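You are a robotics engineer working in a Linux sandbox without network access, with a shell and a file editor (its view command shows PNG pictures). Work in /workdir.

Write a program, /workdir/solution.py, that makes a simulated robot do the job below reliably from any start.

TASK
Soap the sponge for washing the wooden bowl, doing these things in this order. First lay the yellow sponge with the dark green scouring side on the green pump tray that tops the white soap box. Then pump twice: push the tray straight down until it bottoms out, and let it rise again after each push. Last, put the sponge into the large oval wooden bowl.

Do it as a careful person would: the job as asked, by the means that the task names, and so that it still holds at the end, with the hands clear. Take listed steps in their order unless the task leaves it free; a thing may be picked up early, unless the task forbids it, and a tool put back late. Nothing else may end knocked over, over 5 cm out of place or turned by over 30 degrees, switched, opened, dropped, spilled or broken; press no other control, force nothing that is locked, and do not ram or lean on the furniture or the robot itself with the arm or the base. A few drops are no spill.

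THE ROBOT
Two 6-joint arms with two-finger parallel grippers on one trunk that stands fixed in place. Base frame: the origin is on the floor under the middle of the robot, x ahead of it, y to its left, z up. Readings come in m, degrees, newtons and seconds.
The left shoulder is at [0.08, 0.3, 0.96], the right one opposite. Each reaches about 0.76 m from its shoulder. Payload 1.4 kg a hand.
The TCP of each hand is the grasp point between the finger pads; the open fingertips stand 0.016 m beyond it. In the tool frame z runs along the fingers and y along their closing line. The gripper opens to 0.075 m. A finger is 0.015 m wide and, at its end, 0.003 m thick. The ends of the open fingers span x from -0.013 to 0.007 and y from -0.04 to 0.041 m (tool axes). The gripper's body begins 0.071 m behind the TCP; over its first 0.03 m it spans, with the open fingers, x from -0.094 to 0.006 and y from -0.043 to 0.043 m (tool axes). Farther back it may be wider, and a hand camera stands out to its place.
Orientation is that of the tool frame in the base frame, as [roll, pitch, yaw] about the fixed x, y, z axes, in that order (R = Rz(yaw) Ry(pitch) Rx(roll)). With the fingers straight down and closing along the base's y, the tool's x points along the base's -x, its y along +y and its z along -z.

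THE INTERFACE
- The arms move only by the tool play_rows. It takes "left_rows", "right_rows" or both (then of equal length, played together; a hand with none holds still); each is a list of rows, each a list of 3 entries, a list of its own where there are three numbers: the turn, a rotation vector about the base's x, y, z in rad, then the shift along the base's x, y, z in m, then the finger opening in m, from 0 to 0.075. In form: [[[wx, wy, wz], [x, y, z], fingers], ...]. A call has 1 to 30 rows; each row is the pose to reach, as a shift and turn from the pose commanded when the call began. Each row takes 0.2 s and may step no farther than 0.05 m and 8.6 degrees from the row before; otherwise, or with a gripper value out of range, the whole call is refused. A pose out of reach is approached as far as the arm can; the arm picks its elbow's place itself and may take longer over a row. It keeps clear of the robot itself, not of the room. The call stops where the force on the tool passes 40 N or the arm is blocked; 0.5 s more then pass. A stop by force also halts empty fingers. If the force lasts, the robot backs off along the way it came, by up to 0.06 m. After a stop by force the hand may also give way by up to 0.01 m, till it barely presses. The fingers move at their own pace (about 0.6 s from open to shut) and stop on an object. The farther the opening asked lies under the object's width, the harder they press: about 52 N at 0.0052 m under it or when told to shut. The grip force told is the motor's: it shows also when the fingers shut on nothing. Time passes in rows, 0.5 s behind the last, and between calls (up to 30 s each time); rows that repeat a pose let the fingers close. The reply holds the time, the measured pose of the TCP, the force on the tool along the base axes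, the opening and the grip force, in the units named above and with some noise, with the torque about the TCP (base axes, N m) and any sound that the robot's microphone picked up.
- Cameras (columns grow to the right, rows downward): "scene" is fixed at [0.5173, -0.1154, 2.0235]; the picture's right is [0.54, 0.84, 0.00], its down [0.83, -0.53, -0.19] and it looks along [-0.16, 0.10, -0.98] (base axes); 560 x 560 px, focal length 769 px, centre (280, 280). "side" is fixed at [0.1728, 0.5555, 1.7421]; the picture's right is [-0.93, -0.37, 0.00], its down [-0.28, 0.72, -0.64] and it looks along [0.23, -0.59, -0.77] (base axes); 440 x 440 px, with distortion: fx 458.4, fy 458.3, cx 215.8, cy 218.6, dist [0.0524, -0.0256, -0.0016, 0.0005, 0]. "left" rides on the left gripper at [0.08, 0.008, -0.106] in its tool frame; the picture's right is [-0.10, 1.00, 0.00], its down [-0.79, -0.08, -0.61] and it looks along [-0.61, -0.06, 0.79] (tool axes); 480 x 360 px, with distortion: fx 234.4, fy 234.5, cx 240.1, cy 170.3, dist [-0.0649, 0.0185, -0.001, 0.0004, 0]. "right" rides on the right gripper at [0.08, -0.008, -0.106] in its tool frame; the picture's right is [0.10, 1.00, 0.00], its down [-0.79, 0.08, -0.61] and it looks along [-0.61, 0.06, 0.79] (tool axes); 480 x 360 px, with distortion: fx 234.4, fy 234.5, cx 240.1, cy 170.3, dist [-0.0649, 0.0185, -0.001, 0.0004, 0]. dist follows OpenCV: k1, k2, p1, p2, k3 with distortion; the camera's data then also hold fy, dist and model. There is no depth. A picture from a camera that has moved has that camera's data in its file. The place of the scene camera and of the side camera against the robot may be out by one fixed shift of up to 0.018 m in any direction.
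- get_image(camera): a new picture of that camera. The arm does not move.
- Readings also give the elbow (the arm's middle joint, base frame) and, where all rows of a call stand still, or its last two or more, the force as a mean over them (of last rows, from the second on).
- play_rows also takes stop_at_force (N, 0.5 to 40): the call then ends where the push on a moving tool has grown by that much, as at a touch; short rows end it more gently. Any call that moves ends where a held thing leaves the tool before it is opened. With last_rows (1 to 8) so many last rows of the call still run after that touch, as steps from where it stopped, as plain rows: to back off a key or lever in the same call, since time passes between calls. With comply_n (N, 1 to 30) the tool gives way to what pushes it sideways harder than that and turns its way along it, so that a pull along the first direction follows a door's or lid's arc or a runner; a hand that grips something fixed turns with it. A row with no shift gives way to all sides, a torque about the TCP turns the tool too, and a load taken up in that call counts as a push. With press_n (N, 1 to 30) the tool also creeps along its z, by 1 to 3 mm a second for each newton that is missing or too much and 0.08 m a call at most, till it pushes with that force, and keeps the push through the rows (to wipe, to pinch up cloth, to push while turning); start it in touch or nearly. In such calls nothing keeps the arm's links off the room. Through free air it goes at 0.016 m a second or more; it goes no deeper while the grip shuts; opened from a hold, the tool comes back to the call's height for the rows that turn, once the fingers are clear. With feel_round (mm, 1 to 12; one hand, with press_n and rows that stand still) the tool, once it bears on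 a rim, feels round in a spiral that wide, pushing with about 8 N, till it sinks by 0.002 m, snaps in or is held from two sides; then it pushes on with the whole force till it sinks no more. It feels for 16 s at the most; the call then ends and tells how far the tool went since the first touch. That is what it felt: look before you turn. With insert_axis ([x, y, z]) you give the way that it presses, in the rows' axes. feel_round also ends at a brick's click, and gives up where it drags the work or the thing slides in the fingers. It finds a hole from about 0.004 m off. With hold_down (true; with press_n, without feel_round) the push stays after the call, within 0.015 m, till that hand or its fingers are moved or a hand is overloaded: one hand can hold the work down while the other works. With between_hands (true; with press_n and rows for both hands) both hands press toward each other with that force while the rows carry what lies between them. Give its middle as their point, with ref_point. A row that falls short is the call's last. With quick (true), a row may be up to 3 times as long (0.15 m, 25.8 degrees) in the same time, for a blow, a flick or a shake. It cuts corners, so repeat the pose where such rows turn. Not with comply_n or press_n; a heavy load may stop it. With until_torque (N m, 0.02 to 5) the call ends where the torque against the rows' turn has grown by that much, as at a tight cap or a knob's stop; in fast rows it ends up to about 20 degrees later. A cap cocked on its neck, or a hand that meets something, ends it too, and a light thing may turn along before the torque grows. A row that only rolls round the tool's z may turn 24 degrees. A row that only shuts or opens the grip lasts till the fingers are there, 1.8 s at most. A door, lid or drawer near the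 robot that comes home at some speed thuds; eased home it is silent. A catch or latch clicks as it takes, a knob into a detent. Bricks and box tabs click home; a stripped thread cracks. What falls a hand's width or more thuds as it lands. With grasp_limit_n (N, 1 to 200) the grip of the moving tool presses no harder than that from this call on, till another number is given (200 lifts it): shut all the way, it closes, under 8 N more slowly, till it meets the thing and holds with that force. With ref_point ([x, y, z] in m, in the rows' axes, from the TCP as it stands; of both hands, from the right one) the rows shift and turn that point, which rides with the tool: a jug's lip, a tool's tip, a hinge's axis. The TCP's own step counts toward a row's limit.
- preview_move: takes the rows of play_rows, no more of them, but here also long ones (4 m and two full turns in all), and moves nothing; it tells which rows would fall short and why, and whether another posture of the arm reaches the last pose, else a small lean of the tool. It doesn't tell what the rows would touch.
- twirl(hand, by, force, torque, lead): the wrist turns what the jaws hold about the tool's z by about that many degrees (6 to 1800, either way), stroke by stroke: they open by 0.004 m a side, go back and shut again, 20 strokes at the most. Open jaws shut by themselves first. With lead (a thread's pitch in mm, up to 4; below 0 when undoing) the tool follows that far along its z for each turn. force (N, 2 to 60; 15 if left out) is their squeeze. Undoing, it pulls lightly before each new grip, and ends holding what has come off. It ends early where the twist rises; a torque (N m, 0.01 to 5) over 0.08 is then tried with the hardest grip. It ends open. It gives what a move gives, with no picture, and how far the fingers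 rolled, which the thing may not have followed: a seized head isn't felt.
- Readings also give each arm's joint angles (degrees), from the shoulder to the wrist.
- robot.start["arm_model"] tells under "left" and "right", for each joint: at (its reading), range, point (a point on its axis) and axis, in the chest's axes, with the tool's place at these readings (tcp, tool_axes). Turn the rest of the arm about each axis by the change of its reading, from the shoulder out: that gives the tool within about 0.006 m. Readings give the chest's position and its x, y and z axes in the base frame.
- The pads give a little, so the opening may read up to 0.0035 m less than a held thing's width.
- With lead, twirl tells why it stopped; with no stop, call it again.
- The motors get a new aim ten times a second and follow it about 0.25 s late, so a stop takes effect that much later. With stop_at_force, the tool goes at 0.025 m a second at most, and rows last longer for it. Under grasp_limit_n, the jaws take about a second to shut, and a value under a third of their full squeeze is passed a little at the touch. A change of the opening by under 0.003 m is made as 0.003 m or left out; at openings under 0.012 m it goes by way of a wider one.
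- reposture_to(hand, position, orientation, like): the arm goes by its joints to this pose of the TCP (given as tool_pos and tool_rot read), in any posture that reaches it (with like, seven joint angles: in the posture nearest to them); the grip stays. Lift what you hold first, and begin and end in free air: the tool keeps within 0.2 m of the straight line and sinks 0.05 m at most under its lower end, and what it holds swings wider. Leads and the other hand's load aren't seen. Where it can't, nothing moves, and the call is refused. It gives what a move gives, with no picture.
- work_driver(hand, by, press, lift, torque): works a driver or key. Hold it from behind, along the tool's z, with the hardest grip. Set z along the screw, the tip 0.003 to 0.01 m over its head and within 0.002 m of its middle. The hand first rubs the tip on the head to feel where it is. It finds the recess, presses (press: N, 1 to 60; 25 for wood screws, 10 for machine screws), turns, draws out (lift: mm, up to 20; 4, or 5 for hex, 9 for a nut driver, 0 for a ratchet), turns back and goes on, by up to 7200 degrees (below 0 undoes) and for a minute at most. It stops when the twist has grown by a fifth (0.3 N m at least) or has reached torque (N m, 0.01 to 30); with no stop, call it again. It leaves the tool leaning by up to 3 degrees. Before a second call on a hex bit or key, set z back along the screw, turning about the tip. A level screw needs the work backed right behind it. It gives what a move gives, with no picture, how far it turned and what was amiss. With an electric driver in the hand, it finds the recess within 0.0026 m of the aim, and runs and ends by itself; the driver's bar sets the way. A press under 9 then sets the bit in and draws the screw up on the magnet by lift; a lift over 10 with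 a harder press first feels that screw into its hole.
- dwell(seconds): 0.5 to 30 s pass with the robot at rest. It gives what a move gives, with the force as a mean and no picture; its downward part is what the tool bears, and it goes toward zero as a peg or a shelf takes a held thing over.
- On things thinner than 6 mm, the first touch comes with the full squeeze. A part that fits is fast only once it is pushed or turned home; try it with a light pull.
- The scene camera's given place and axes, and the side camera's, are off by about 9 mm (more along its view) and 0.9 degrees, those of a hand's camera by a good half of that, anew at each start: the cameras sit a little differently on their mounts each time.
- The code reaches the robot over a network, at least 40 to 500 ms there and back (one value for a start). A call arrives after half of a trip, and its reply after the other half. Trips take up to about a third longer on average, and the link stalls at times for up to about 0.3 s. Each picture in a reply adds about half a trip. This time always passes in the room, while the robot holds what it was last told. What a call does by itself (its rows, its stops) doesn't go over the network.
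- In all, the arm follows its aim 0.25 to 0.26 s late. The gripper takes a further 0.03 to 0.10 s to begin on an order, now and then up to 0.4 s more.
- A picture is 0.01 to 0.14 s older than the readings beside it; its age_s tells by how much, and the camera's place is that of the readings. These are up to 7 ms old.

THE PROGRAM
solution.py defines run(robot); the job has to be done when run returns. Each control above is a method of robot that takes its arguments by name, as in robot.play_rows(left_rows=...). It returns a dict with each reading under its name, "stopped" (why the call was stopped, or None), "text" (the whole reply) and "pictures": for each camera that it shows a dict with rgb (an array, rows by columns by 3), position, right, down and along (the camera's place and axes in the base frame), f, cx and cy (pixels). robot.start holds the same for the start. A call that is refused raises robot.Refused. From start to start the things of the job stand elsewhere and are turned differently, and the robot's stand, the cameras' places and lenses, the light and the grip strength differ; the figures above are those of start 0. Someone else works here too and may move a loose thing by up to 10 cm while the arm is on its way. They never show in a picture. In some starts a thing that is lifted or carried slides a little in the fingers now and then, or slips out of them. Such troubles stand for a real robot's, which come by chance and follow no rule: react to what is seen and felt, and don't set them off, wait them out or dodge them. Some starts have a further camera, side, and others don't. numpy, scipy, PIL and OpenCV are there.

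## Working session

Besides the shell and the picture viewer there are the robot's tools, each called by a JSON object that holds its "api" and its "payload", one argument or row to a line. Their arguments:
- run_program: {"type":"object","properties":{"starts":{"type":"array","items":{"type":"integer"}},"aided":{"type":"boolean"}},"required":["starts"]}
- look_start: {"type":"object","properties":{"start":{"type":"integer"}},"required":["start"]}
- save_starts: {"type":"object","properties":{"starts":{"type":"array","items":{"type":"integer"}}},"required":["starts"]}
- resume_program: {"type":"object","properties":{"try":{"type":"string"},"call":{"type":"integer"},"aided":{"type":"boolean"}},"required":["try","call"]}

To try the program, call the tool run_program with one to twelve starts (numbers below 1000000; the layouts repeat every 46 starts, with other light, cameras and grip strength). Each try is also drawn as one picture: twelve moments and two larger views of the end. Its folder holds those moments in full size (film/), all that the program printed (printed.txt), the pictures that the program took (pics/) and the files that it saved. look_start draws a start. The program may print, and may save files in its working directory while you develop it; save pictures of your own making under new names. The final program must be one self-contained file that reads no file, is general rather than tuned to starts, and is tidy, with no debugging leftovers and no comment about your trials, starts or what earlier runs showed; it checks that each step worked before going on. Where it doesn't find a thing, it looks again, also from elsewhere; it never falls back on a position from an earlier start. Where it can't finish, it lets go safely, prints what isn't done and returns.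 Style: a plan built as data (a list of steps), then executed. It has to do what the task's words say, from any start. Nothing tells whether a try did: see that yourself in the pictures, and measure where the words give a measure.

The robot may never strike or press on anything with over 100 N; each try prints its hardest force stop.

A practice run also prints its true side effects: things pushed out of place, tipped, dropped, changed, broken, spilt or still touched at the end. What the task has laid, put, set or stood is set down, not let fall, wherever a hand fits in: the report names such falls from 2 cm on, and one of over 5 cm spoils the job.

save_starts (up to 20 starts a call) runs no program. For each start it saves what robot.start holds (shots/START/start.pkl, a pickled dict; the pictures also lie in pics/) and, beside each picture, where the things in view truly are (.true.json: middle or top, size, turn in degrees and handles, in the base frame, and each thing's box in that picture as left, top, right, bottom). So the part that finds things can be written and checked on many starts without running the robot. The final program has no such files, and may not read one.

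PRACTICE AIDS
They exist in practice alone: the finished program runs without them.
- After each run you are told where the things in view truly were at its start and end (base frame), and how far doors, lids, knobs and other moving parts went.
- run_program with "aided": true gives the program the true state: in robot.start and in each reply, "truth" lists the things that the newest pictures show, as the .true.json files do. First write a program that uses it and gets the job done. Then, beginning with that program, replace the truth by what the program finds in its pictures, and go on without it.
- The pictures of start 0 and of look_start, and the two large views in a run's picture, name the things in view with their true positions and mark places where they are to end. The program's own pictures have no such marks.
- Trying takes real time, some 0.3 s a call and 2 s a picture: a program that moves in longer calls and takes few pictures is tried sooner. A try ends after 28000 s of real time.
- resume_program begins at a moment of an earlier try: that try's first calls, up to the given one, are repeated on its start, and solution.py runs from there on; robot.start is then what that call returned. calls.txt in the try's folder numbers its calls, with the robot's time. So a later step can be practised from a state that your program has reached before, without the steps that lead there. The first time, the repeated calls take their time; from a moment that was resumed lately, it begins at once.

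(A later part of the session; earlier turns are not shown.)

```bash
cd /workdir && cat k_view.py k_see.py k_eyes.py
```

```text
# ---------------------------------------------------------------- pictures
def spin_of(vec):
    return Rotation.from_rotvec(vec).as_matrix()


def hull_order(pixels):
    return cv2.convexHull(pixels.astype(np.float32), returnPoints=False)[:, 0]


def outside_by(corners, pixels):
    """Signed distance of pixels from the convex hull of the corners."""
    ring = corners[hull_order(corners)]
    edges = np.roll(ring, -1, 0) - ring
    normals = edges[:, ::-1] * [1, -1] / np.maximum(np.linalg.norm(edges, axis=1, keepdims=True), 1e-9)
    return (pixels @ normals.T - np.sum(ring * normals, 1)).max(1)


class View:
    """A picture with its camera. Pixels are 'flat' once the lens distortion is taken out."""

    def __init__(self, picture, tool=None):
        self.pos = np.array(picture["position"], float)
        u, _, vt = np.linalg.svd(np.array([picture["right"], picture["down"], picture["along"]], float))
        self.axes = u @ vt
        self.focal = np.array([picture["f"], picture.get("fy", picture["f"])], float)
        self.centre = np.array([picture["cx"], picture["cy"]], float)
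        self.dist = np.array(picture.get("dist", np.zeros(5)), float)
        self.rgb = cv2.GaussianBlur(np.asarray(picture["rgb"], np.float32) / 255, (0, 0), 0.8)
        self.hue, self.sat, self.val = np.moveaxis(cv2.cvtColor(self.rgb, cv2.COLOR_RGB2HSV), -1, 0)
        self.white = max(np.percentile(self.val, 92), 0.5)
        self.hidden = np.zeros(self.val.shape, bool)
        self.tool = tool
        self.pivot = self.pos if tool is None else tool.pos
        self.doubt = np.repeat([0.007, 0.011] if tool is None else [0.007, 0.05], 3)

    def skew(self, error):
        """What a pose error of the camera, in units of its doubt, does to the world that it sees."""
        shift, rot = error[:3] * self.doubt[:3], spin_of(error[3:] * self.doubt[3:])
        return Pose(self.pivot - rot @ self.pivot + shift, rot)

    def depth(self, points):
        return (points - self.pos) @ self.axes[2]

    def project_flat(self, points):
        local = (points - self.pos) @ self.axes.T
        return local[..., :2] / np.maximum(local[..., 2:], 0.02) * self.focal + self.centre

    def project(self, points):
        x, y = np.moveaxis(np.clip((self.project_flat(points) - self.centre) / self.focal, -1.6, 1.6), -1, 0)
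        k1, k2, p1, p2, k3 = self.dist
        r2 = x * x + y * y
        gain = 1 + r2 * (k1 + r2 * (k2 + r2 * k3))
        bent = [x * gain + 2 * p1 * x * y + p2 * (r2 + 2 * x * x), y * gain + p1 * (r2 + 2 * y * y) + 2 * p2 * x * y]
        return np.stack(bent, -1) * self.focal + self.centre

    def flatten(self, pixels):
        matrix = np.array([[self.focal[0], 0, self.centre[0]], [0, self.focal[1], self.centre[1]], [0, 0, 1]])
        pixels = np.asarray(pixels, float).reshape(-1, 1, 2)
        return cv2.undistortPoints(pixels, matrix, self.dist, P=matrix).reshape(-1, 2)

    def on_level(self, pixels, height):
        """Where the rays through these pixels meet a level plane."""
        xy = (self.flatten(pixels) - self.centre) / self.focal
        rays = np.column_stack([xy, np.ones(len(xy))]) @ self.axes
        return self.pos + rays * ((height - self.pos[2]) / np.minimum(rays[:, 2:], -0.05))

    def ahead(self):
        """For each pixel, how far ahead of the robot it lies at the height of the bowl's rim."""
        rows, columns = np.indices(self.val.shape).reshape(2, -1)
        return self.on_level(np.column_stack([columns, rows]), WORKTOP + BOWL[2])[:, 0].reshape(self.val.shape)

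    def sample(self, image, pixels):
        pixels = np.asarray(pixels, np.float32)
        return cv2.remap(image, pixels[..., 0], pixels[..., 1], cv2.INTER_LINEAR, borderMode=cv2.BORDER_REPLICATE)

    def rim(self, points, steps=4):
        """Points along the outline that a convex body shows to the camera."""
        ring = points[hull_order(self.project_flat(points))]
        shares = np.linspace(0, 1, steps, endpoint=False)[:, None]
        return (ring[:, None] + (np.roll(ring, -1, 0) - ring)[:, None] * shares).reshape(-1, 3)

    def silhouette(self, points):
        mask = np.zeros(self.val.shape, np.uint8)
        cv2.fillPoly(mask, [np.round(self.project(self.rim(points)) * 8).astype(np.int32)], 1, shift=3)
        return mask > 0

    def covered_by(self, centres, radii):
        mask = np.zeros(self.val.shape, np.uint8)
        for pixel, radius, depth in zip(self.project(centres), radii, self.depth(centres)):
            if depth > 1.2 * radius:
                cv2.circle(mask, np.round(pixel).astype(int).tolist(), int(self.focal[0] * radius / depth), 1, -1)
        return mask > 0

    def outline(self, blob, hidden, most=120):
        """Flat pixels on a convex blob's edge, without dents, the picture's border and what borders on hidden pixels."""
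        contours = cv2.findContours(blob.astype(np.uint8), cv2.RETR_EXTERNAL, cv2.CHAIN_APPROX_NONE)[0]
        contour = np.vstack([c[:, 0] for c in contours]).astype(float)
        along = np.roll(contour, -4, 0) - np.roll(contour, 4, 0)
        normal = along[:, ::-1] * [-1, 1] / np.maximum(np.linalg.norm(along, axis=1, keepdims=True), 1e-9)
        steps = np.arange(-2.5, 3.1, 0.5)
        colours = self.sample(self.rgb, contour[:, None] + normal[:, None] * steps[:, None])
        slope = np.linalg.norm(np.diff(colours, axis=1), axis=2) ** 3 + 1e-12
        edge = contour + normal * (slope @ (steps[:-1] + 0.25) / slope.sum(1))[:, None]
        keep = np.all((contour > 2) & (contour < np.array(blob.shape[::-1]) - 3), 1)
        keep &= outside_by(contour, contour) > -2.5
        keep &= self.sample(hidden.astype(np.float32), (contour + 4 * normal)[None])[0] < 0.5
        edge = edge[keep]
        return self.flatten(edge[:: max(1, len(edge) // most)]) if len(edge) else edge

    def coloured(self, hue_from, hue_to, sat, val):
        return (self.hue > hue_from) & (self.hue < hue_to) & (self.sat > sat) & (self.val > val * self.white)


MOUNT_SHIFTS = np.column_stack(grid(*[np.arange(-0.015, 0.0151, 0.00125)] * 3))


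def fingertip_fit(view):
    """How well each shift of a hand camera on its mount lays the open fingertips on edges in its picture."""
    light = np.sqrt(view.val)
    score = np.zeros(len(MOUNT_SHIFTS))
    for side in (-1, 1):
        ends = [(x, side * (OPEN / 2 + 0.0005 + y), z) for z, xs, thick in FINGER_END for x in xs for y in (0, thick)]
        rim = view.rim(view.tool.carry(np.array(ends)), 6)
        along = np.roll(view.project(rim), -1, 0) - view.project(rim)
        normal = along[:, ::-1] * [1, -1] / np.linalg.norm(along, axis=1, keepdims=True)
        tip = view.tool.local(rim)[:, 2] > -0.012
        pixels = view.project(rim[tip] - (MOUNT_SHIFTS @ view.tool.rot.T)[:, None])
        step = view.sample(light, pixels + 1.5 * normal[tip]) - view.sample(light, pixels - 1.5 * normal[tip])
        score += np.clip(step, -0.05, 0.3).mean(1)
    return score
# ---------------------------------------------------------------- finding things
def slab(size, middle=0.0):
    """Points on a block with rounded edges."""
    round_, up = grid(np.radians([0, 45, 90]), np.radians([0, 45, 90]))
    radii = np.array([0.005, 0.005, 0.002])
    corner = size / 2 - radii + radii * np.column_stack([np.cos(up) * np.cos(round_), np.cos(up) * np.sin(round_), np.sin(up)])
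    signs = np.column_stack(grid([-1, 1], [-1, 1], [-1, 1]))
    return np.unique((signs[:, None] * corner).reshape(-1, 3).round(6), axis=0) + middle * UP


def bowl_shell():
    ring, angle = grid(np.arange(len(BOWL_OUTSIDE[0])), np.radians(np.arange(0, 360, 10)))
    reach, height = np.array(BOWL_OUTSIDE)[:, ring]
    return np.column_stack([reach * BOWL[0] / 2 * np.cos(angle), reach * BOWL[1] / 2 * np.sin(angle), height])


SHAPES = {"pad": slab(SPONGE * [1, 1, 0.25], SPONGE[2] * 0.375), "sponge": slab(SPONGE),
          "tray": slab(TRAY, BOX[2] - TRAY[2] / 2), "bowl": bowl_shell()}
STANDING = np.array([0.08, 0.08, 0.002, 0.015, 0.015, 1.0])
SHOWN_BY = {"sponge": ("pad", "sponge"), "box": ("tray",), "bowl": ("bowl",)}


def masks(view, shape, soaped):
    """Masks, by several thresholds, in one of which the shape should stand out. Soap turns the sponge pale green."""
    green = view.coloured(70, 175, 0.15, 0.08)
    red = view.rgb[..., 0] / view.white
    if shape == "bowl":
        return [view.coloured(26, *limits) for limits in ((44, 0.6, 0.4), (42, 0.5, 0.5), (39, 0.42, 0.6), (39, 0.66, 0.55))]
    if shape == "tray":
        return [green & (red > level) for level in (0.17, 0.26, 0.34)]
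    if soaped:
        pale = view.rgb[..., 0] / (view.rgb[..., 1] + 1e-3)
        return [green & (pale > level) & (red > 0.17) for level in (0.45, 0.56, 0.6, 0.64, 0.68, 0.72)] * (shape == "sponge")
    pads = [green & (red < level) for level in (0.2, 0.28, 0.4, 0.6)]
    return pads if shape == "pad" else [pad | view.coloured(40, 100, sat, 0.2) for pad, sat in zip(pads, (0.45, 0.55, 0.5, 0.45))]


def blobs(view, shape, soaped, rest):
    """Patches of the shape's colour over the worktop that have about its size."""
    found = []
    size = np.ptp(SHAPES[shape], axis=0)
    for mask in masks(view, shape, soaped):
        width = 3 if view.tool is None else 5
        mask = cv2.morphologyEx(mask.astype(np.uint8), cv2.MORPH_OPEN, np.ones((width, width), np.uint8))
        count, labels, stats, middles = cv2.connectedComponentsWithStats(mask, connectivity=4)
        for label in range(1, count):
            area = stats[label, cv2.CC_STAT_AREA]
            place = view.on_level(middles[label], rest + SHAPES[shape][:, 2].mean())[0]
            share = area * (view.depth(place) / view.focal[0]) ** 2 / (size[0] * size[1])
            if area > 60 and 0.04 < share < 2.5 and 0.2 < place[0] < 1.1 and -0.7 < place[1] < 0.6:
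                blob = labels == label
                if all(np.sum(blob ^ other) > 0.04 * area for other, _ in found):
                    found.append((blob, place))
    return found


@dataclass
class Sighting:
    view: View
    thing: str
    shape: str
    edge: np.ndarray
    pose: Pose = None
    skew: Pose = None
    merit: float = 0.0


def adjust(sightings, guesses, doubt=STANDING):
    """Poses of the things and skews of the views that best explain the outlines, and what is left unexplained."""
    views = list({id(s.view): s.view for s in sightings}.values())

    def unpack(x):
        x = x[len(sightings):].reshape(-1, 6)
        poses = {name: Pose(guesses[name].pos + step[:3], spin_of(step[3:]) @ guesses[name].rot)
                 for name, step in zip(guesses, x * doubt)}
        return poses, {id(view): view.skew(error) for view, error in zip(views, x[len(guesses):])}

    def residuals(x, slack):
        poses, skews = unpack(x)
        parts = [x]
        for s, halo in zip(sightings, x):
            corners = s.view.project_flat((skews[id(s.view)] @ poses[s.thing]).carry(SHAPES[s.shape]))
            off = (outside_by(corners, s.edge) + 1.5 * halo) / (0.8 + 0.006 * np.ptp(s.edge, axis=0).max()) / slack
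            parts.append(np.sign(off) * np.sqrt(np.log1p(off ** 2) * 60 / max(len(off), 60)))
        return np.concatenate(parts)

    x = np.zeros(len(sightings) + 6 * (len(guesses) + len(views)))
    for slack in (20, 5, 1):
        x = least_squares(residuals, x, args=(slack,), ftol=3e-3, xtol=1e-3, max_nfev=20).x
    return *unpack(x), np.sum(residuals(x, 1) ** 2)


def sightings_in(view, thing, stances, soaped=False, near=None, doubt=STANDING):
    """Every patch that may show the thing in one of the stances (poses over the origin), the most telling first."""
    found = []
    for shape, stance in itertools.product(SHOWN_BY[thing], stances):
        for blob, place in blobs(view, shape, soaped, stance.pos[2]):
            if near and np.linalg.norm((place - near.pos)[:2]) > 0.2:
                continue
            hidden = view.hidden & ~blob
            if shape == "tray":
                hidden |= view.coloured(40, 100, 0.5, 0.3)
            if shape == "bowl" and view.tool is None:
                hidden |= view.ahead > view.ahead[blob].max() - 0.012
            sighting = Sighting(view, thing, shape, view.outline(blob, hidden))
            if len(sighting.edge) < 25:
                continue
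            guesses = [Pose(place * [1, 1, 0], turn(2, yaw)) @ stance for yaw in np.radians(np.arange(0, 180, 15))]
            guesses += [near] if near else []
            misses = [np.abs(outside_by(view.project_flat(g.carry(SHAPES[shape])), sighting.edge)).mean() for g in guesses]
            poses, skews, unexplained = adjust([sighting], {thing: guesses[np.argmin(misses)]}, doubt)
            sighting.pose, sighting.skew = poses[thing], skews[id(view)]
            corners = (sighting.skew @ sighting.pose).carry(SHAPES[shape])
            whole = view.silhouette(corners)
            overlap = np.sum(blob & whole) / np.sum(blob | (whole & ~hidden))
            flat = view.project_flat(corners).astype(np.float32)
            share = min(np.sum(blob) / cv2.contourArea(flat[hull_order(flat)]), 1)
            sighting.merit = overlap ** 3 * share ** 0.5 * np.exp(-unexplained / 100)
            if shape == "bowl":
                sighting.merit *= min(np.median(view.val[blob]) / view.white / 0.75, 1) ** 3
            found.append(sighting)
    return sorted(found, key=lambda s: -s.merit)


def agreeing(sightings):
    """Of one thing's sightings, the set from different views that tells the most about one place."""
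    def backing(anchor):
        best = {}
        for s in sightings:
            rays = np.array([anchor.pose.pos, (s.skew @ s.pose).pos]) - s.view.pos
            lengths = np.linalg.norm(rays, axis=1)
            apart = np.linalg.norm(rays[0] / lengths[0] - rays[1] / lengths[1])
            if (apart < 2.5 * s.view.doubt[3] + 0.05 / lengths[1] and abs(np.sin(s.pose.yaw - anchor.pose.yaw)) < 0.5
                    and abs(s.pose.pos[2] - anchor.pose.pos[2]) < 0.008):
                best.setdefault(id(s.view), s)
        return [anchor] + [s for key, s in best.items() if key != id(anchor.view)]

    def weight(group):
        mirrored = np.exp(-(max(-group[0].pose.pos[1] - 0.36, 0) / 0.1) ** 2)
        return sum(s.merit ** 2 for s in group) * mirrored * (1.0 if group[0].view.tool is None else 0.8)

    sightings = sorted((s for s in sightings if s.merit > 0.2), key=lambda s: -s.merit)
    return max(map(backing, sightings), key=weight, default=[])


def camera_pose(picture):
    return Pose(np.array(picture["position"], float), np.array([picture["right"], picture["down"], picture["along"]]).T)


def looks_soaped(sighting):
    view = sighting.view
    whole = view.silhouette((sighting.skew @ sighting.pose).carry(SHAPES["sponge"])) & ~view.hidden
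    pale = view.coloured(80, 175, 0.15, 0.35) & (view.rgb[..., 0] > 0.55 * view.rgb[..., 1]) & (view.rgb[..., 0] > 0.28 * view.white)
    return np.sum(whole & pale) > 0.7 * np.sum(whole)


class Eyes:
    """Takes pictures and keeps the room up to date from them."""

    def __init__(self, arms, room):
        self.arms, self.room = arms, room
        self.cameras = list(arms.state["pictures"])
        self.mount = {hand: arms.tool(hand).inverted() @ camera_pose(arms.state["pictures"][hand]) for hand in HANDS}
        self.mount_score = {hand: -20 * np.sum(MOUNT_SHIFTS ** 2, 1) for hand in HANDS}
        self.soaped = False
        self.overview = []

    def view(self, camera):
        arms = self.arms
        picture = arms.picture(camera)
        view = View(picture, camera_pose(picture) @ self.mount[camera].inverted() if camera in HANDS else None)
        if camera in HANDS:
            if arms.opening(camera) > OPEN - 0.002:
                self.mount_score[camera] += np.maximum(fingertip_fit(view), 0) ** 2
            view.pos += view.tool.rot @ MOUNT_SHIFTS[self.mount_score[camera].argmax()]
        for hand in HANDS:
            centres, radii = arm_balls(hand, arms.joints(hand), arms.opening(hand), arms.held[hand])
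            view.hidden |= view.covered_by(centres, radii + (0.002 if hand == camera else 0.015))
        return view

    def sponge_sightings(self, view, stances, near=None, doubt=STANDING):
        found = [s for soaped in {self.soaped, True} for s in sightings_in(view, "sponge", stances, soaped, near, doubt)
                 if looks_soaped(s) == soaped]
        return sorted(found, key=lambda s: -s.merit)

    def survey(self):
        """Find the things in the pictures of all cameras; tells which were seen."""
        self.overview = [self.view(camera) for camera in self.cameras]
        standing = [Pose(WORKTOP * UP, np.eye(3))]
        groups = {thing: agreeing([s for view in self.overview for s in sightings_in(view, thing, standing)])
                  for thing in ("box", "bowl")}
        stances = [Pose((WORKTOP + SPONGE[2] / 2) * UP, np.eye(3))]
        groups["sponge"] = agreeing([s for view in self.overview for s in self.sponge_sightings(view, stances)])
        groups = {thing: group for thing, group in groups.items() if group}
        if groups:
            poses, skews, _ = adjust(sum(groups.values(), []), {thing: group[0].pose for thing, group in groups.items()})
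            for thing, pose in poses.items():
                setattr(self.room, thing, pose)
        return set(groups)

    def close_up(self, hand, thing):
        """The thing's pose in terms of this arm's readings, or None where its camera does not find it."""
        known, view = getattr(self.room, thing), self.view(hand)
        stance = [Pose(known.pos * UP, turn(2, -known.yaw) @ known.rot)]
        if thing == "sponge":
            found = self.sponge_sightings(view, stance, known)
        else:
            found = sightings_in(view, thing, stance, near=known)
        if not found or found[0].merit < 0.25:
            return None
        best = found[0]
        self.last = best
        pose = best.pose
        if np.cos(pose.yaw - known.yaw) < 0:
            pose = Pose(pose.pos, turn(2, np.pi) @ pose.rot)
        if thing == "sponge":
            self.soaped = self.soaped or looks_soaped(best)
        setattr(self.room, thing, Pose(pose.pos * [1, 1, 0], turn(2, pose.yaw)) @ stance[0])
        return best.skew @ pose
```

```bash
cd /workdir && cat k_plan.py k_move.py
```

```text
# ---------------------------------------------------------------- choosing poses
HOVER = 0.06
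GRASP_HEIGHT = 0.006


def strain(room, hand, tool, gap, touching=False):
    """Cost of tool poses: infinite out of reach or in collision, higher near either."""
    shape = tool.pos.shape[:-1]
    q, slack = inverse(hand, tool.pos.reshape(-1, 3), tool.rot.reshape(-1, 3, 3))
    cost = np.full(len(q), np.inf)
    near = (slack > np.radians(3)) & (q[:, 2] > np.radians(28))
    centres, radii = arm_balls(hand, q[near], gap)
    free = room.distance(centres, hand) - radii
    tips, rest = free[:, :4].min(1), free[:, 4:].min(1)
    value = (np.maximum(1 - np.degrees(slack[near]) / 12, 0) ** 2 + np.maximum((50 - np.degrees(q[near, 2])) / 18, 0) ** 2
             + 2 * np.maximum(1 - rest / 0.015, 0) ** 2)
    cost[near] = np.where((rest > 0) & (touching | (tips > 0)), value, np.inf)
    return cost.reshape(shape)


def way_out(tool, sponge_rot):
    """Direction in which the open hand leaves the sponge: up and back along its length."""
    length = sponge_rot[..., 0]
    lean = np.sum(tool.rot[..., 2] * length, -1, keepdims=True)
    way = sponge_rot[..., 2] - 0.6 * lean * length
    return way / np.linalg.norm(way, axis=-1, keepdims=True)


def grasp_set():
    """Tool poses in the sponge's frame that close across its width, with the cost of each."""
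    heading, tilt, roll, back = grid([0, np.pi], np.radians(np.arange(-60, 61, 10)), np.radians([-14, -7, 0, 7, 14]),
                                     [-0.026, -0.013, 0.0, 0.013, 0.026])
    height = GRASP_HEIGHT + 0.03 * np.abs(np.sin(roll))
    pos = np.column_stack([-back * np.cos(heading), 0 * back, height])
    cost = (np.degrees(roll) / 9) ** 2 + (back / 0.022) ** 2 + ((np.degrees(tilt) - 10) / 50) ** 2
    return Pose(pos, tool_axes(heading, tilt, roll)), cost, np.stack([tilt, back], 1)


GRASPS, GRASP_COST, GRASP_KIND = grasp_set()


def access(room, hand, sponge, grasps=GRASPS):
    """Cost of coming to the sponge (one pose or many) with each grasp and leaving it again."""
    sponge = Pose(sponge.pos[..., None, :], sponge.rot[..., None, :, :])
    tool = sponge @ grasps
    hover = tool.shifted(HOVER * way_out(tool, sponge.rot))
    return strain(room, hand, tool, OPEN) + 0.5 * strain(room, hand, hover, OPEN)


def tray_seats(room):
    """Poses of the sponge on the tray, with the cost of lying askew."""
    skew = np.radians([0, -12, 12, -25, 25, -45, 45, -68, 68, 90])
    skew = np.concatenate([skew, skew + np.pi])
    seat = room.box.pos + UP * (BOX[2] + SPONGE[2] / 2)
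    return Pose(np.tile(seat, (len(skew), 1)), turn(2, room.box.yaw + skew)), 9 * np.abs(np.sin(skew))


def bowl_tools(room, hand, spec):
    """Tool poses from rows of (x, y, z in the bowl, heading off the arm's line, tilt, spin)."""
    pos = room.bowl.carry(spec[:, :3])
    out = pos - arm_base(hand)
    return Pose(pos, tool_axes(np.arctan2(out[:, 1], out[:, 0]) + spec[:, 3], spec[:, 4], 0.0, spec[:, 5]))


def bowl_search(room, hand, rate, rounds=5):
    """Poses that the open hand can take in the bowl, best first by their strain plus rate(poses)."""
    rng = np.random.default_rng(0)
    span = np.array([0.15, 0.10, 0.05, 0.4, 0.7, 2.0])
    fresh = rng.uniform(-1, 1, (60000, 6)) * span + [0, 0, 0.078, 0, 0.8, 0]
    spec, cost = np.zeros((0, 6)), np.zeros(0)
    for number in range(rounds):
        fresh = fresh[bowl_reach(fresh) < 0.9]
        value = strain(room, hand, bowl_tools(room, hand, fresh), OPEN)
        fresh, value = fresh[np.isfinite(value)], value[np.isfinite(value)]
        spec, cost = np.vstack([spec, fresh]), np.append(cost, value + rate(bowl_tools(room, hand, fresh)))
        best = spec[np.argsort(cost)[:200]]
        fresh = np.repeat(best, 40, 0) + rng.normal(0, 0.12 * 0.7 ** number, (40 * len(best), 6)) * span
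    order = np.argsort(cost)
    return bowl_tools(room, hand, spec[order]), cost[order]


def bowl_drop(sponge):
    """How far the sponge's middle sinks when it is let go at these poses (in the bowl's frame)."""
    azimuth = np.arctan2(sponge.rot[..., 1, 0], sponge.rot[..., 0, 0])
    along, across = grid([-1.0, 1.0], [-1.0, 1.0])
    corners = np.column_stack([along, across, -np.ones(4)]) * (SPONGE / 2 - [0.003, 0.003, 0])
    pitch = roll = 0 * azimuth
    for _ in range(6):
        rot = turn(2, azimuth) @ turn(1, pitch) @ turn(0, roll)
        points = Pose(sponge.pos * [1, 1, 0], rot).carry(corners)
        rise = np.interp(bowl_reach(points), *BOWL_INSIDE) - points[..., 2]
        pitch, roll = pitch - 0.5 * rise @ along / (2 * SPONGE[0]), roll + 0.5 * rise @ across / (2 * SPONGE[1])
    misfit = np.degrees(np.arccos(np.minimum(np.abs(np.sum(rot[..., 2] * sponge.rot[..., 2], -1)), 1)))
    slope = np.degrees(np.arccos(rot[..., 2, 2]))
    tumbles = np.clip(np.maximum((misfit - 20) / 30, (slope - 38) / 15), 0, 1)
    floor = BOWL_INSIDE[1][0] + SPONGE[2] / 2 + 0.003
    return sponge.pos[..., 2] - (rise.mean(-1) * (1 - tumbles) + floor * tumbles)


def bowl_cost(room, tool, held):
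    """Cost of letting go at these tool poses."""
    sponge = room.bowl.inverted() @ tool @ held
    balls = sponge_balls()
    gap = (bowl_distance(sponge.carry(balls[:, :3])) - balls[:, 3]).min(-1)
    height = np.maximum(sponge.pos[..., 2] - 0.045, 0)
    return 400 * np.maximum(bowl_drop(sponge) - 0.006, 0) + 1500 * np.maximum(-gap, 0) + 200 * height


def bowl_goal(room):
    """For each hand, the cost of setting the sponge down in the bowl from each grasp."""
    kinds, first, index = np.unique(GRASP_KIND, axis=0, return_index=True, return_inverse=True)
    holds = Pose(np.column_stack([-kinds[:, 1], 0 * kinds[:, 0], np.full(len(kinds), GRASP_HEIGHT)]),
                 tool_axes(0.0, kinds[:, 0])).inverted()
    goal = {}
    for hand in HANDS:
        tools, cost = bowl_search(room, hand, lambda tool: np.min([bowl_cost(room, tool, h) for h in holds[::4]], 0), 2)
        own = strain(room, hand, tools, OPEN)
        goal[hand] = np.array([np.min(own + bowl_cost(room, tools, h), initial=np.inf) for h in holds])[index]
    return goal


def relay_spots(room, eyes):
    """Poses of the sponge on free worktop."""
    x, y = grid(np.arange(0.38, 0.6, 0.05), np.arange(-0.25, 0.2, 0.07))
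    places = np.column_stack([x, y, np.full(len(x), WORKTOP + SPONGE[2] / 2)])
    places = places[eyes.bare_worktop(places)]
    index, yaw = grid(np.arange(len(places)), np.radians(np.arange(0, 360, 30)))
    return Pose(places[index], turn(2, yaw))


def pressing_tools(hand, point):
    """Tool poses with the fingertips at a point."""
    out = point - arm_base(hand)
    tilt, spin = grid(np.radians(np.arange(0, 66, 5)), np.radians(np.arange(-90, 91, 15)))
    rot = tool_axes(np.arctan2(out[1], out[0]), tilt, 0.0, spin)
    return Pose(point - 0.016 * rot[..., 2], rot)
# ---------------------------------------------------------------- moving
def angle_between(rot_a, rot_b):
    return np.arccos(np.clip((np.sum(rot_a * rot_b, (-1, -2)) - 1) / 2, -1, 1))


def eased(count):
    """Shares of the way for so many rows, gentle at both ends."""
    t = np.arange(1, count + 1) / count
    return t - np.sin(2 * np.pi * t) / (2 * np.pi) * 0.8


def route(room, hand, start, goal, gap, held):
    """Dense joint path from start to goal: straight, or over the one or two waypoints that keep clearest."""
    rng = np.random.default_rng(0)
    t = np.linspace(0, 1, 33)[:, None]
    bumps = np.stack([np.sin(np.pi * t), np.sin(2 * np.pi * t), np.sin(np.pi * t) ** 0.5])
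    spread = np.array([0.5, 0.25, 0.25])[:, None] * [0.3, 0.5, 0.5, 0.5, 0.4, 0.6]

    def paths(weights):
        return start + (goal - start) * t + np.einsum("bti,nbj->ntj", bumps[:, :, :1], weights)

    def rate(q):
        centres, radii = arm_balls(hand, q, gap, held)
        free = room.distance(centres, hand, with_sponge=held is None) - radii
        allowed = np.minimum(np.minimum(free[:, :1] + 0.25 * t, free[:, -1:] + 0.25 * (1 - t)), 0.035)
        short = np.maximum(allowed - free, 0).max(2)
        past = np.maximum(np.maximum(JOINT_LOW + 0.03 - q, q - JOINT_HIGH + 0.03), 0)[:, 1:-1].sum((1, 2))
        straight = np.maximum(np.minimum(0.6, q[:, [0, -1], 2].min(1))[:, None] - q[..., 2], 0).sum(1)
        length = np.linalg.norm(np.diff(centres, axis=1), axis=-1).mean(2).sum(1)
        height = np.maximum(centres[:, :, 0, 2] - centres[:, [0, -1], 0, 2].max(1)[:, None], 0).mean(1)
        cost = length + 3 * height * (held is not None) + 600 * (short ** 2).sum(1) + 5 * past + straight
        return cost, (np.minimum(allowed, 0) - free).max((1, 2))

    best = np.zeros((3, 6))
    for scale in (1.0, 0.5, 0.3, 0.2, 0.12, 0.07):
        weights = best + np.concatenate([np.zeros((1, 3, 6)), rng.normal(0, scale, (90, 3, 6)) * spread])
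        cost, depth = rate(paths(weights))
        best = weights[cost.argmin()]
    if depth[cost.argmin()] > 0.008:
        raise Setback(f"no clear way for the {hand} arm")
    return paths(best[None])[0]


class Setback(Exception):
    """A step did not go as planned; it may be tried again."""


class Arms:
    """The robot's controls, in terms of poses as the motors read them."""

    def __init__(self, robot):
        self.robot = robot
        self.state = robot.start
        self.gap = {hand: OPEN for hand in HANDS}

    def tool(self, hand):
        rot = Rotation.from_euler("xyz", self.state[f"{hand}_tool_rot"], degrees=True).as_matrix()
        return Pose(np.array(self.state[f"{hand}_tool_pos"], float), rot)

    def joints(self, hand):
        angles = np.radians(np.delete(self.state[f"{hand}_joint angles"], 2) - [0, 0, 0, 0, 90, 0])
        return angles * [-SIDE[hand], 1, 1, 1, -SIDE[hand], -SIDE[hand]]

    def play(self, hand, poses, gap=None, rest=0):
        """Lead the hand through the poses, a row each; tells why it was stopped, if it was."""
        self.gap[hand] = self.gap[hand] if gap is None else gap
        origin = self.tool(hand)
        order = list(range(len(poses.pos))) + [-1] * rest
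        for first in range(0, len(order), 30):
            part = poses[order[first:first + 30]]
            turns = Rotation.from_matrix(part.rot @ origin.rot.T).as_rotvec()
            rows = [[w.tolist(), (p - origin.pos).tolist(), float(self.gap[hand])] for w, p in zip(turns, part.pos)]
            self.state = self.robot.play_rows(**{f"{hand}_rows": rows})
            if self.state["stopped"]:
                return self.state["stopped"]
            origin = part[-1]
        return None

    def line(self, hand, goal, step=0.012, gap=None, rest=0):
        now = self.tool(hand)
        shift, swing = goal.pos - now.pos, Rotation.from_matrix(goal.rot @ now.rot.T).as_rotvec()
        share = eased(int(max(np.linalg.norm(shift) / step, np.linalg.norm(swing) / 0.06)) + 1)[:, None]
        return self.play(hand, Pose(now.pos + share * shift, spin_of(share * swing) @ now.rot), gap, rest)

    def settle(self, hand, goal, within=0.002, tries=3):
        """Take up what the soft joints have left short."""
        for _ in range(tries):
            now = self.tool(hand)
            if np.linalg.norm(goal.pos - now.pos) < within and angle_between(goal.rot, now.rot) < 0.035:
                break
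            stopped = self.line(hand, goal, step=0.005)
            if stopped:
                return stopped
        return None

    def follow(self, hand, path, gap=None, step=0.025):
        pos, rot, _ = forward(hand, path)
        effort = np.max([np.linalg.norm(np.diff(pos, axis=0), axis=1) / step, angle_between(rot[1:], rot[:-1]) / 0.075,
                         np.abs(np.diff(path, axis=0)).max(1) / 0.085], 0)
        done = np.append(0, np.cumsum(effort + 1e-6))
        marks = eased(int(done[-1]) + 2) * done[-1]
        q = np.column_stack([np.interp(marks, done, joint) for joint in path.T])
        return self.play(hand, Pose(*forward(hand, q)[:2]), gap)

    def grip(self, hand, gap, rest=4):
        now = self.tool(hand)
        return self.play(hand, Pose(now.pos[None], now.rot[None]), gap, rest)

    def holding(self, hand):
        return self.state[f"{hand}_grip_force"] > 2.5 and self.state[f"{hand}_finger_gap"] > 0.015

    def picture(self, camera):
        return self.robot.get_image(camera=camera)["pictures"][camera]
```

```bash
cd /workdir && cat k_job.py k_aided.py devlog.py
```

```text
# ---------------------------------------------------------------- the job
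PARKED = np.radians([0, -38, 110, 85, 0, 0])
RELAY_COST = 7.0


def look_pose(hand):
    return Pose(np.array([0.24, 0.21 * SIDE[hand], 1.12]), tool_axes(-np.radians(25) * SIDE[hand], np.radians(27)))


class Job:
    def __init__(self, robot):
        self.arms = Arms(robot)
        self.room = Room()
        self.eyes = Eyes(self.arms, self.room)
        self.hand = self.held = None

    # -- travelling
    def go(self, hand, q, gap=None):
        arms = self.arms
        held = self.held if hand == self.hand else None
        path = route(self.room, hand, arms.joints(hand), q, arms.gap[hand] if held else OPEN, held)
        stopped = arms.follow(hand, path, gap) or arms.settle(hand, Pose(*forward(hand, q)[:2]), 0.008, 2)
        if stopped:
            raise Setback(f"the {hand} arm was stopped on its way: {stopped}")

    def park(self, hand):
        if np.abs(self.arms.joints(hand) - PARKED).max() > 0.15:
            self.go(hand, PARKED)

    def travel(self, hand, tool, gap=None):
        self.park(HANDS[hand == "left"])
        self.go(hand, inverse(hand, tool.pos, tool.rot)[0], gap)

    def move(self, hand, tool, within=0.002):
        stopped = self.arms.line(hand, tool, 0.008) or self.arms.settle(hand, tool, within)
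        if stopped:
            raise Setback(f"the {hand} hand was stopped: {stopped}")

    def survey(self):
        for hand in HANDS:
            tool = self.arms.tool(hand)
            if tool.pos[2] < 0.96:
                self.arms.line(hand, tool.shifted(UP * (0.97 - tool.pos[2])), 0.02)
        for hand in HANDS:
            look = look_pose(hand)
            self.go(hand, inverse(hand, look.pos, look.rot)[0], SHUT)
        self.eyes.survey()

    # -- handling the sponge
    def pick(self, hand, grasp):
        arms, room = self.arms, self.room
        tool = room.sponge @ grasp
        self.travel(hand, tool.shifted(HOVER * way_out(tool, room.sponge.rot)), OPEN)
        for _ in range(2):
            sponge = self.eyes.close_up(hand, "sponge")
            tool = sponge @ grasp
            out = way_out(tool, sponge.rot)
            self.move(hand, tool.shifted(0.035 * out))
        self.move(hand, tool)
        arms.picture(hand)
        arms.grip(hand, PINCH)
        self.hand, self.held = hand, arms.tool(hand).inverted() @ sponge
        arms.picture(hand)
        print("grip", arms.state[f"{hand}_grip_force"], arms.state[f"{hand}_finger_gap"])
        arms.line(hand, arms.tool(hand).shifted(0.04 * UP), 0.01)
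        if not arms.holding(hand):
            raise Setback("the sponge is not in the hand")

    def release(self, sponge):
        arms, hand = self.arms, self.hand
        arms.picture(hand)
        arms.grip(hand, OPEN)
        self.hand = self.held = None
        self.room.sponge = sponge
        tool = arms.tool(hand)
        arms.picture(hand)
        return tool

    def set_down(self, seat, support=None):
        arms, hand = self.arms, self.hand
        tool = seat @ self.held.inverted()
        out = way_out(tool, seat.rot)
        self.travel(hand, tool.shifted(HOVER * out))
        self.held = self.eyes.in_hand(hand, self.held)
        true_seat = seat
        if support:
            on_box = self.room.box.inverted() @ seat
            seat = self.eyes.close_up(hand, "box") @ on_box
            true_seat = self.room.box @ on_box
        tool = seat @ self.held.inverted()
        self.move(hand, tool.shifted(0.02 * UP))
        self.move(hand, tool.shifted(0.004 * UP))
        tool = self.release(true_seat)
        arms.line(hand, tool.shifted(HOVER * out), 0.01)
        self.eyes.close_up(hand, "sponge")

    def fetch(self, goal):
        """Take the sponge with a grasp that suits the goal's costs, by way of a spot on the worktop if need be."""
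        room = self.room
        for _ in range(4):
            start = {hand: access(room, hand, room.sponge) + GRASP_COST for hand in HANDS}
            cost, hand, index = min((np.min(start[h] + goal[h]), h, np.argmin(start[h] + goal[h])) for h in HANDS)
            spots = relay_spots(room, self.eyes)
            there = {h: access(room, h, spots) for h in HANDS}
            onward = np.min([np.min(there[h] + GRASP_COST + goal[h], 1) for h in HANDS], 0)
            relay = {h: start[h] + there[h] + onward[:, None] + RELAY_COST for h in HANDS}
            carrier = min(HANDS, key=lambda h: relay[h].min())
            print("fetch", hand, cost, np.degrees(GRASP_KIND[index, 0]), GRASP_KIND[index, 1], "relay", carrier, relay[carrier].min())
            if relay[carrier].min() < cost:
                spot, index = np.unravel_index(relay[carrier].argmin(), relay[carrier].shape)
                self.pick(carrier, GRASPS[index])
                self.set_down(spots[spot])
            elif np.isfinite(cost):
                return self.pick(hand, GRASPS[index])
            else:
                self.drag()
        raise Setback("no grasp found")

    def drag(self):
        arms, room = self.arms, self.room
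        top = room.sponge.pos + UP * SPONGE[2] / 2
        options = []
        for hand in HANDS:
            tools = pressing_tools(hand, top)
            cost = strain(room, hand, tools, 0.04, True) + strain(room, hand, tools.shifted(HOVER * UP), 0.04)
            cost += (tools.rot[:, 2, 2] + 1) * 6
            options.append((cost.min(), hand, tools[cost.argmin()]))
        cost, hand, tool = min(options, key=lambda o: o[0])
        print("drag", cost, hand, tool.rot[:, 2])
        self.travel(hand, tool.shifted(HOVER * UP), 0.04)
        before = room.sponge
        tool = tool.shifted(self.eyes.close_up(hand, "sponge").pos - before.pos)
        self.move(hand, tool.shifted(0.012 * UP))
        self.move(hand, tool.shifted(-0.008 * UP), 0.003)
        arms.picture(hand)
        pull = (arm_base(hand) - top) * [1, 1, 0]
        arms.line(hand, arms.tool(hand).shifted(pull / np.linalg.norm(pull) * 0.1), 0.008)
        print("dragged", arms.state[f"{hand}_wrist_force"], arms.tool(hand).pos - tool.pos)
        arms.picture(hand)
        arms.line(hand, arms.tool(hand).shifted(0.07 * UP))
        self.eyes.close_up(hand, "sponge")
        print(room.sponge.pos - before.pos, np.degrees(room.sponge.yaw - before.yaw))

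    # -- the steps
    def lay_on_tray(self):
        room = self.room
        seats, askew = tray_seats(room)
        onward = np.min(access(room, "right", seats) + GRASP_COST + bowl_goal(room)["right"], 1)
        askew = askew + np.minimum(onward - min(onward.min(), 99), RELAY_COST)
        self.fetch({hand: np.min(access(room, hand, seats) + askew[:, None], 0) for hand in HANDS})
        cost = access(room, self.hand, seats, self.held.inverted()[None])[:, 0] + askew
        print("seat", cost.argmin(), cost.min())
        self.set_down(seats[cost.argmin()], "box")

    def pump(self):
        arms, room = self.arms, self.room
        top = room.sponge.pos + UP * SPONGE[2] / 2
        options = []
        for hand in HANDS:
            tools = pressing_tools(hand, top)
            cost = strain(room, hand, tools.shifted(-0.02 * UP), SHUT, True) + strain(room, hand, tools.shifted(0.04 * UP), SHUT)
            cost += (tools.rot[:, 2, 2] + 1) * 6 + angle_between(tools.rot, arms.tool(hand).rot) * 0.5
            cost += 3 * np.linalg.norm(arms.tool(hand).pos - top)
            options.append((cost.min(), hand, tools[cost.argmin()]))
        cost, hand, tool = min(options, key=lambda o: o[0])
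        print("pump", cost, hand, tool.rot[:, 2])
        self.travel(hand, tool.shifted(0.04 * UP), SHUT)
        before = room.sponge
        tool = tool.shifted(self.eyes.close_up(hand, "sponge").pos - before.pos)
        self.move(hand, tool.shifted(0.012 * UP))
        arms.play(hand, arms.tool(hand)[None], rest=2)
        idle = arms.state[f"{hand}_wrist_force"][2]
        arms.line(hand, tool.shifted(-0.028 * UP), 0.008, rest=3)
        for _ in range(5):
            depth, force = tool.pos[2] - arms.tool(hand).pos[2], arms.state[f"{hand}_wrist_force"][2] - idle
            print("  push %.1f mm %.1f N" % (depth * 1000, force), self.eyes.tray_now())
            if depth > 0.02 or force > 11:
                break
            arms.line(hand, arms.tool(hand).shifted(-0.008 * UP), 0.004, rest=3)
        arms.picture(hand)
        arms.line(hand, arms.tool(hand).shifted(0.04 * UP), 0.01)
        self.move(hand, tool.shifted(0.04 * UP), 0.008)
        self.eyes.close_up(hand, "sponge")

    def put_in_bowl(self):
        arms, room = self.arms, self.room
        self.fetch(bowl_goal(room))
        hand = self.hand
        tools, cost = bowl_search(room, hand, lambda tool: bowl_cost(room, tool, self.held)[0])
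        tool = tools[0]
        back = (arm_base(hand) - tool.pos) * [1, 1, 0]
        self.travel(hand, tool.shifted(0.1 * UP + 0.12 * back / np.linalg.norm(back)))
        self.held = self.eyes.in_hand(hand, self.held)
        for camera in ("scene", "side"):
            arms.picture(camera)
        bowl = self.eyes.close_up(hand, "bowl")
        tools, cost = bowl_search(room, hand, lambda tool: bowl_cost(room, tool, self.held)[0])
        print("bowl", cost[0], bowl_cost(room, tools[0], self.held), np.degrees(inverse(hand, tools[0].pos, tools[0].rot)[0]).round())
        tool = bowl @ room.bowl.inverted() @ tools[0]
        origin = arms.joints(hand)
        self.travel(hand, tool)
        self.move(hand, tool)
        print("before release", self.eyes.truth()["sponge"], arms.state[f"{hand}_wrist_force"])
        tool = self.release(tool @ self.held)
        print("after release", self.eyes.truth()["sponge"])
        self.go(hand, origin)
        print("at rest", self.eyes.truth()["sponge"])
        arms.picture(hand)

    def clear_hands(self):
        for hand in HANDS:
            self.park(hand)
        self.survey()


PLAN = [
    ("find the sponge, the soap box and the bowl", Job.survey),
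    ("lay the sponge on the tray", Job.lay_on_tray),
    ("pump the first time", Job.pump),
    ("pump the second time", Job.pump),
    ("put the sponge into the bowl", Job.put_in_bowl),
    ("take the hands clear", Job.clear_hands),
]


def run(robot):
    robot = Logged(robot)
    job = Job(robot)
    try:
        for name, step in PLAN:
            robot.mark(name)
            step(job)
    finally:
        robot.save()
class Eyes:
    def __init__(s, arms, room):
        s.arms, s.room = arms, room
        s.T = {}
    def truth(s):
        for e in s.arms.robot.log:
            for t in e[2].get("truth", []): s.T[t["name"]] = t
        return s.T
    def tray_now(s):
        return s.truth()["soap caddy tray"]["now"]
    def pose(s, name):
        T = s.truth()
        if name == "sponge":
            c = np.array(T['sponge']['corners']); e = c[1]-c[0]; f = c[2]-c[1]
            e = e if np.linalg.norm(e[:2]) > np.linalg.norm(f[:2]) else f
            yaw = np.arctan2(e[1], e[0])
            if s.room.sponge is not None and np.cos(yaw - s.room.sponge.yaw) < 0: yaw += np.pi
            return Pose(np.array(T['sponge']['centre']), turn(2, yaw))
        t = T['washing-up soap caddy' if name == "box" else 'wooden dough bowl']
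        return Pose(np.array(t['centre'][:2]+[t['foot_top_z'][0]]), turn(2, np.radians(t['yaw'])))
    def survey(s):
        for c in s.arms.robot.start["pictures"]: s.arms.picture(c)
        for n in ("sponge", "box", "bowl"): setattr(s.room, n, s.pose(n))
        if not hasattr(s, "first"): s.first = s.room.sponge
    def close_up(s, hand, name):
        s.arms.picture(hand)
        p = s.pose(name); setattr(s.room, name, p)
        return p.shifted(0.006 * UP)
    def in_hand(s, hand, held):
        return held
    def bare_worktop(s, p):
        r = s.room
        return ((p[:, 0] > min(s.first.pos[0], r.box.pos[0]) + 0.02) & (p[:, 1] < max(s.first.pos[1], r.box.pos[1] - 0.05))
                & (p[:, 1] > r.right_end() + 0.12) & (box_distance(r.box.local(p), BOX * [.5, .5, 1]) > 0.075) & (bowl_distance(r.bowl.local(p + 0.08 * UP)) > 0.075))

import pickle
class Logged:
    def __init__(s,robot):
        s._r=robot;s.start=robot.start;s.Refused=robot.Refused;s.log=[('start',{},robot.start)]
    def __getattr__(s,name):
        f=getattr(s._r,name)
        def call(**k):
            rep=f(**k);s.log.append((name,k,rep));return rep
        return call
    def mark(s,*a): s.log.append(('mark',a,{}))
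    def save(s): pickle.dump(s.log,open('log.pkl','wb'))
```

```bash
cd /workdir && cat closetest.py seeshow.py dump.py pics.py study.py; cat shots/0/pics/000_scene.true.json | head -c 3000
```

```text
from seeshow import *
for f in ('k_eyes.py',): exec(open(f).read())
class FA:
    def __init__(s,st): s.state=st;s.held={h:None for h in HANDS}
    def tool(s,h): return toolof(s.state,h)
    def joints(s,h): return jointsof(s.state,h)
    def opening(s,h): return s.state[h+'_finger_gap']
    def picture(s,c): return s.pic
def truepose(T,n):
    r=room_of(T);return getattr(r,n)
if __name__=='__main__':
  ims=[]
  for d in sys.argv[1:]:
    L=pickle.load(open('runs/'+d+'/log.pkl','rb'));fa=FA(L[0][2]);room=Room();ey=Eyes(fa,room);T={};step=''
    for i,(n,k,r) in enumerate(L):
        for t in r.get('truth',[]): T[t['name']]=t
        if n=='mark': step=k[0]
        if n=='play_rows': fa.state=r
        if n=='get_image' and k['camera'] in HANDS and not step.startswith(('find','take')):
            h=k['camera'];fa.pic=r['pictures'][h];tp=truepose(T,'sponge')
            if 0.02<fa.opening(h)<0.05 or np.linalg.norm(fa.tool(h).pos-tp.pos)>0.15 or tp.pos[0]>0.7: continue
            room.sponge=tp;t=time.time();p=ey.close_up(h,'sponge')
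            if p is None: print(d,i,'NONE');ims.append(draw(ey.view(h),[]));continue
            w=np.degrees(Rotation.from_matrix(p.rot@tp.rot.T).as_rotvec())
            print(d,i,h[0],ey.last.shape,'%.2f'%ey.last.merit,'S' if looks_soaped(ey.last) else 'd',(p.pos-tp.pos)*1000,w,'dist %.0f'%(1000*np.linalg.norm(fa.tool(h).pos-tp.pos)),'%.1fs'%(time.time()-t))
            if ey.last.merit<0.6: ims.append(draw(ey.last.view,[ey.last]))
  if ims: sheet(ims[:16],4,300)
from seetest import *
def draw(v,found,col=(255,0,255)):
    im=(v.rgb[...,::-1]*255).astype(np.uint8).copy();im[v.hidden]=im[v.hidden]*0.7+np.array([70,0,0])
    for f in found:
        p=v.project(v.rim((f.skew@f.pose).carry(SHAPES[f.shape])));cv2.polylines(im,[p.round().astype(np.int32)],True,col,1)
        for e in v.project(v.pos+np.column_stack([(f.edge-v.centre)/v.focal,np.ones(len(f.edge))])@v.axes).round().astype(int):
            if 0<=e[0]<im.shape[1] and 0<=e[1]<im.shape[0]: cv2.circle(im,tuple(e),1,(255,255,0),-1)
        cv2.putText(im,'%s %.2f'%(f.shape,f.merit),tuple(np.clip(p.mean(0),10,np.array(im.shape[1::-1])-[70,5]).astype(int)),0,0.45,(0,0,255),1)
    return im
def sheet(ims,n,h=400):
    ims=[cv2.resize(i,(int(i.shape[1]*h/i.shape[0]),h),interpolation=cv2.INTER_AREA) for i in ims]
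    rows=[np.hstack(ims[k:k+n]) for k in range(0,len(ims),n)];W=max(r.shape[1] for r in rows)
    cv2.imwrite('view/a.png',np.vstack([np.pad(r,((0,0),(0,W-r.shape[1]),(0,0))) for r in rows]))
if __name__=='__main__':
    ims=[]
    for a in sys.argv[1:]:
        i,c=a.split(':');s=load(int(i));v=View(s['pictures'][c])
        for h in HANDS:
            ce,ra=arm_balls(h,jointsof(s,h),OPEN);v.hidden|=v.covered_by(ce,ra+0.015)
        ims.append(draw(v,sum([sightings_in(v,n,ST[n])[:1] for n in ST],[])))
    sheet(ims,4)
import pickle,sys,numpy as np
np.set_printoptions(precision=3,suppress=True,linewidth=220)
L=pickle.load(open(sys.argv[1]+'/log.pkl','rb'));a=int(sys.argv[2]);b=int(sys.argv[3]) if len(sys.argv)>3 else None
T={};n=0
for i,(name,k,r) in enumerate(L):
    if name not in('mark','start'): n+=1
    for t in r.get('truth',[]): T[t['name']]=t
    if i not in range(len(L))[a:b]: continue
    tr=(T['sponge']['centre'],T.get('soap caddy tray',{}).get('now')) if 'sponge' in T else ''
    if name=='mark': print(i,'==',*k)
    elif name=='get_image': print(i,f'#{n}','pic',k['camera'])
    elif name=='play_rows':
        h='left' if 'left_rows' in k else 'right';rows=k[h+'_rows']
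        print(i,f'#{n}',h[0],len(rows),np.array(rows[-1][1]),'->',np.array(r[h+'_tool_pos']),np.delete(r[h+'_joint angles'],2).round().astype(int),'F',r[h+'_wrist_force'],'g',r[h+'_finger_gap'],r[h+'_grip_force'],*tr,(r['stopped'] or '')[:70])
import pickle,sys,numpy as np,cv2
# pics.py out ncols run:idx,idx ...
out=sys.argv[1];n=int(sys.argv[2]);ims=[]
for a in sys.argv[3:]:
    d,ix=a.split(':');L=pickle.load(open(f'runs/{d}/log.pkl','rb'))
    for i in map(int,ix.split(',')):
        im=np.array(next(iter(L[i][2]['pictures'].values()))['rgb'],np.uint8)[:,:,::-1]
        im=cv2.resize(im,(int(im.shape[1]*300/im.shape[0]),300),interpolation=cv2.INTER_AREA);cv2.putText(im,f'{d} {i}',(3,14),0,0.5,(255,0,255),1);ims.append(im)
rows=[np.hstack(ims[k:k+n]) for k in range(0,len(ims),n)];W=max(r.shape[1] for r in rows)
cv2.imwrite(out,np.vstack([np.pad(r,((0,0),(0,W-r.shape[1]),(0,0))) for r in rows]))
from kin import load,truth
import time,sys
for f in ('head.py','k_kin.py','k_world.py','k_plan.py'): exec(open(f).read())
np.set_printoptions(precision=3,suppress=True,linewidth=200)
def room_of(T):
    r=Room();c=np.array(T['sponge']['corners']);e=c[1]-c[0];f=c[2]-c[1];e=e if np.linalg.norm(e[:2])>np.linalg.norm(f[:2]) else f
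    r.sponge=Pose(np.array(T['sponge']['centre']),turn(2,np.arctan2(e[1],e[0])))
    t=T['washing-up soap caddy'];r.box=Pose(np.array(t['centre'][:2]+[t['foot_top_z'][0]]),turn(2,np.radians(t['yaw'])))
    t=T['wooden dough bowl'];r.bowl=Pose(np.array(t['centre'][:2]+[0.91]),turn(2,np.radians(t['yaw'])))
    return r
if __name__=='__main__':
  for i in range(46):
    r=room_of(truth(i));t0=time.time();o=f'{i:2d} '
    seats,sc=tray_seats(r)
    for h in HANDS:
        a=access(r,h,r.sponge)+GRASP_COST;b=access(r,h,seats)+sc[:,None];tot=a+b;k=np.unravel_index(tot.argmin(),tot.shape)
        o+=f'{h[0]} pick {a.min():4.1f} tray {(b+GRASP_COST).min():4.1f} both {tot.min():4.1f} | '
    tool,c=bowl_poses(r,'right');best=[]
    for g in np.where((np.abs(GRASPS.rot[:,2,1])<1e-6)&(GRASPS.rot[:,1,1]>0))[0]:
        cc,sink,gap=bowl_cost(r,tool,GRASPS[g].inverted());cc=cc+c
        if len(cc) and np.isfinite(cc.min()):
            k=cc.argmin();q,_=inverse('right',tool.pos[k],tool.rot[k]);best.append((cc[k],np.degrees(GRASP_KIND[g,0]),GRASP_KIND[g,1]*1000,sink[k]*1000,gap[k]*1000,np.degrees(np.arccos(-tool.rot[k,2,2])),np.degrees(q[5])))
    best.sort();print(o,len(c),np.round(best[0]).astype(int) if best else None,'%.1fs'%(time.time()-t0))
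{"time_s": 0.0, "things": [{"name": "sponge", "centre": [0.41, -0.054, 0.926], "corners": [[0.445, -0.095, 0.913], [0.434, -0.006, 0.927], [0.375, -0.013, 0.913], [0.386, -0.102, 0.913]], "top_z": 0.942, "box": [219, 308, 295, 383]}, {"name": "washing-up soap caddy", "centre": [0.418, 0.106, 0.93], "size": [0.13, 0.09, 0.04], "yaw": -104.0, "tilt": 0, "foot_top_z": [0.91, 0.95], "box": [302, 247, 407, 334]}, {"name": "soap caddy tray", "centre": [0.418, 0.106, 0.954], "moves": "slides", "axis": [0.0, 0.0, -1.0], "now": -0.0, "shut_open": [0.0, 0.008], "box": [309, 251, 403, 326]}, {"name": "wooden dough bowl", "centre": [0.746, -0.178, 0.962], "size": [0.34, 0.233, 0.104], "yaw": -3.0, "tilt": 0, "foot_top_z": [0.91, 1.014], "box": [211, 488, 396, 560]}, {"name": "linen top drawer", "centre": [0.603, -0.106, 0.755], "handles": [[0.366, -0.106, 0.78]], "moves": "slides", "axis": [-1.0, 0.0, 0.0], "now": 0.0, "shut_open": [0.0, 0.43]}, {"name": "sink cupboard right door", "centre": [0.409, 0.351, 0.512], "handles": [[0.366, 0.458, 0.7]], "moves": "turns", "axis": [0.0, 0.0, 1.0], "pivot": [0.4, 0.202, 0.15], "now": 0.0, "shut_open": [0.0, 105.0]}]}
```

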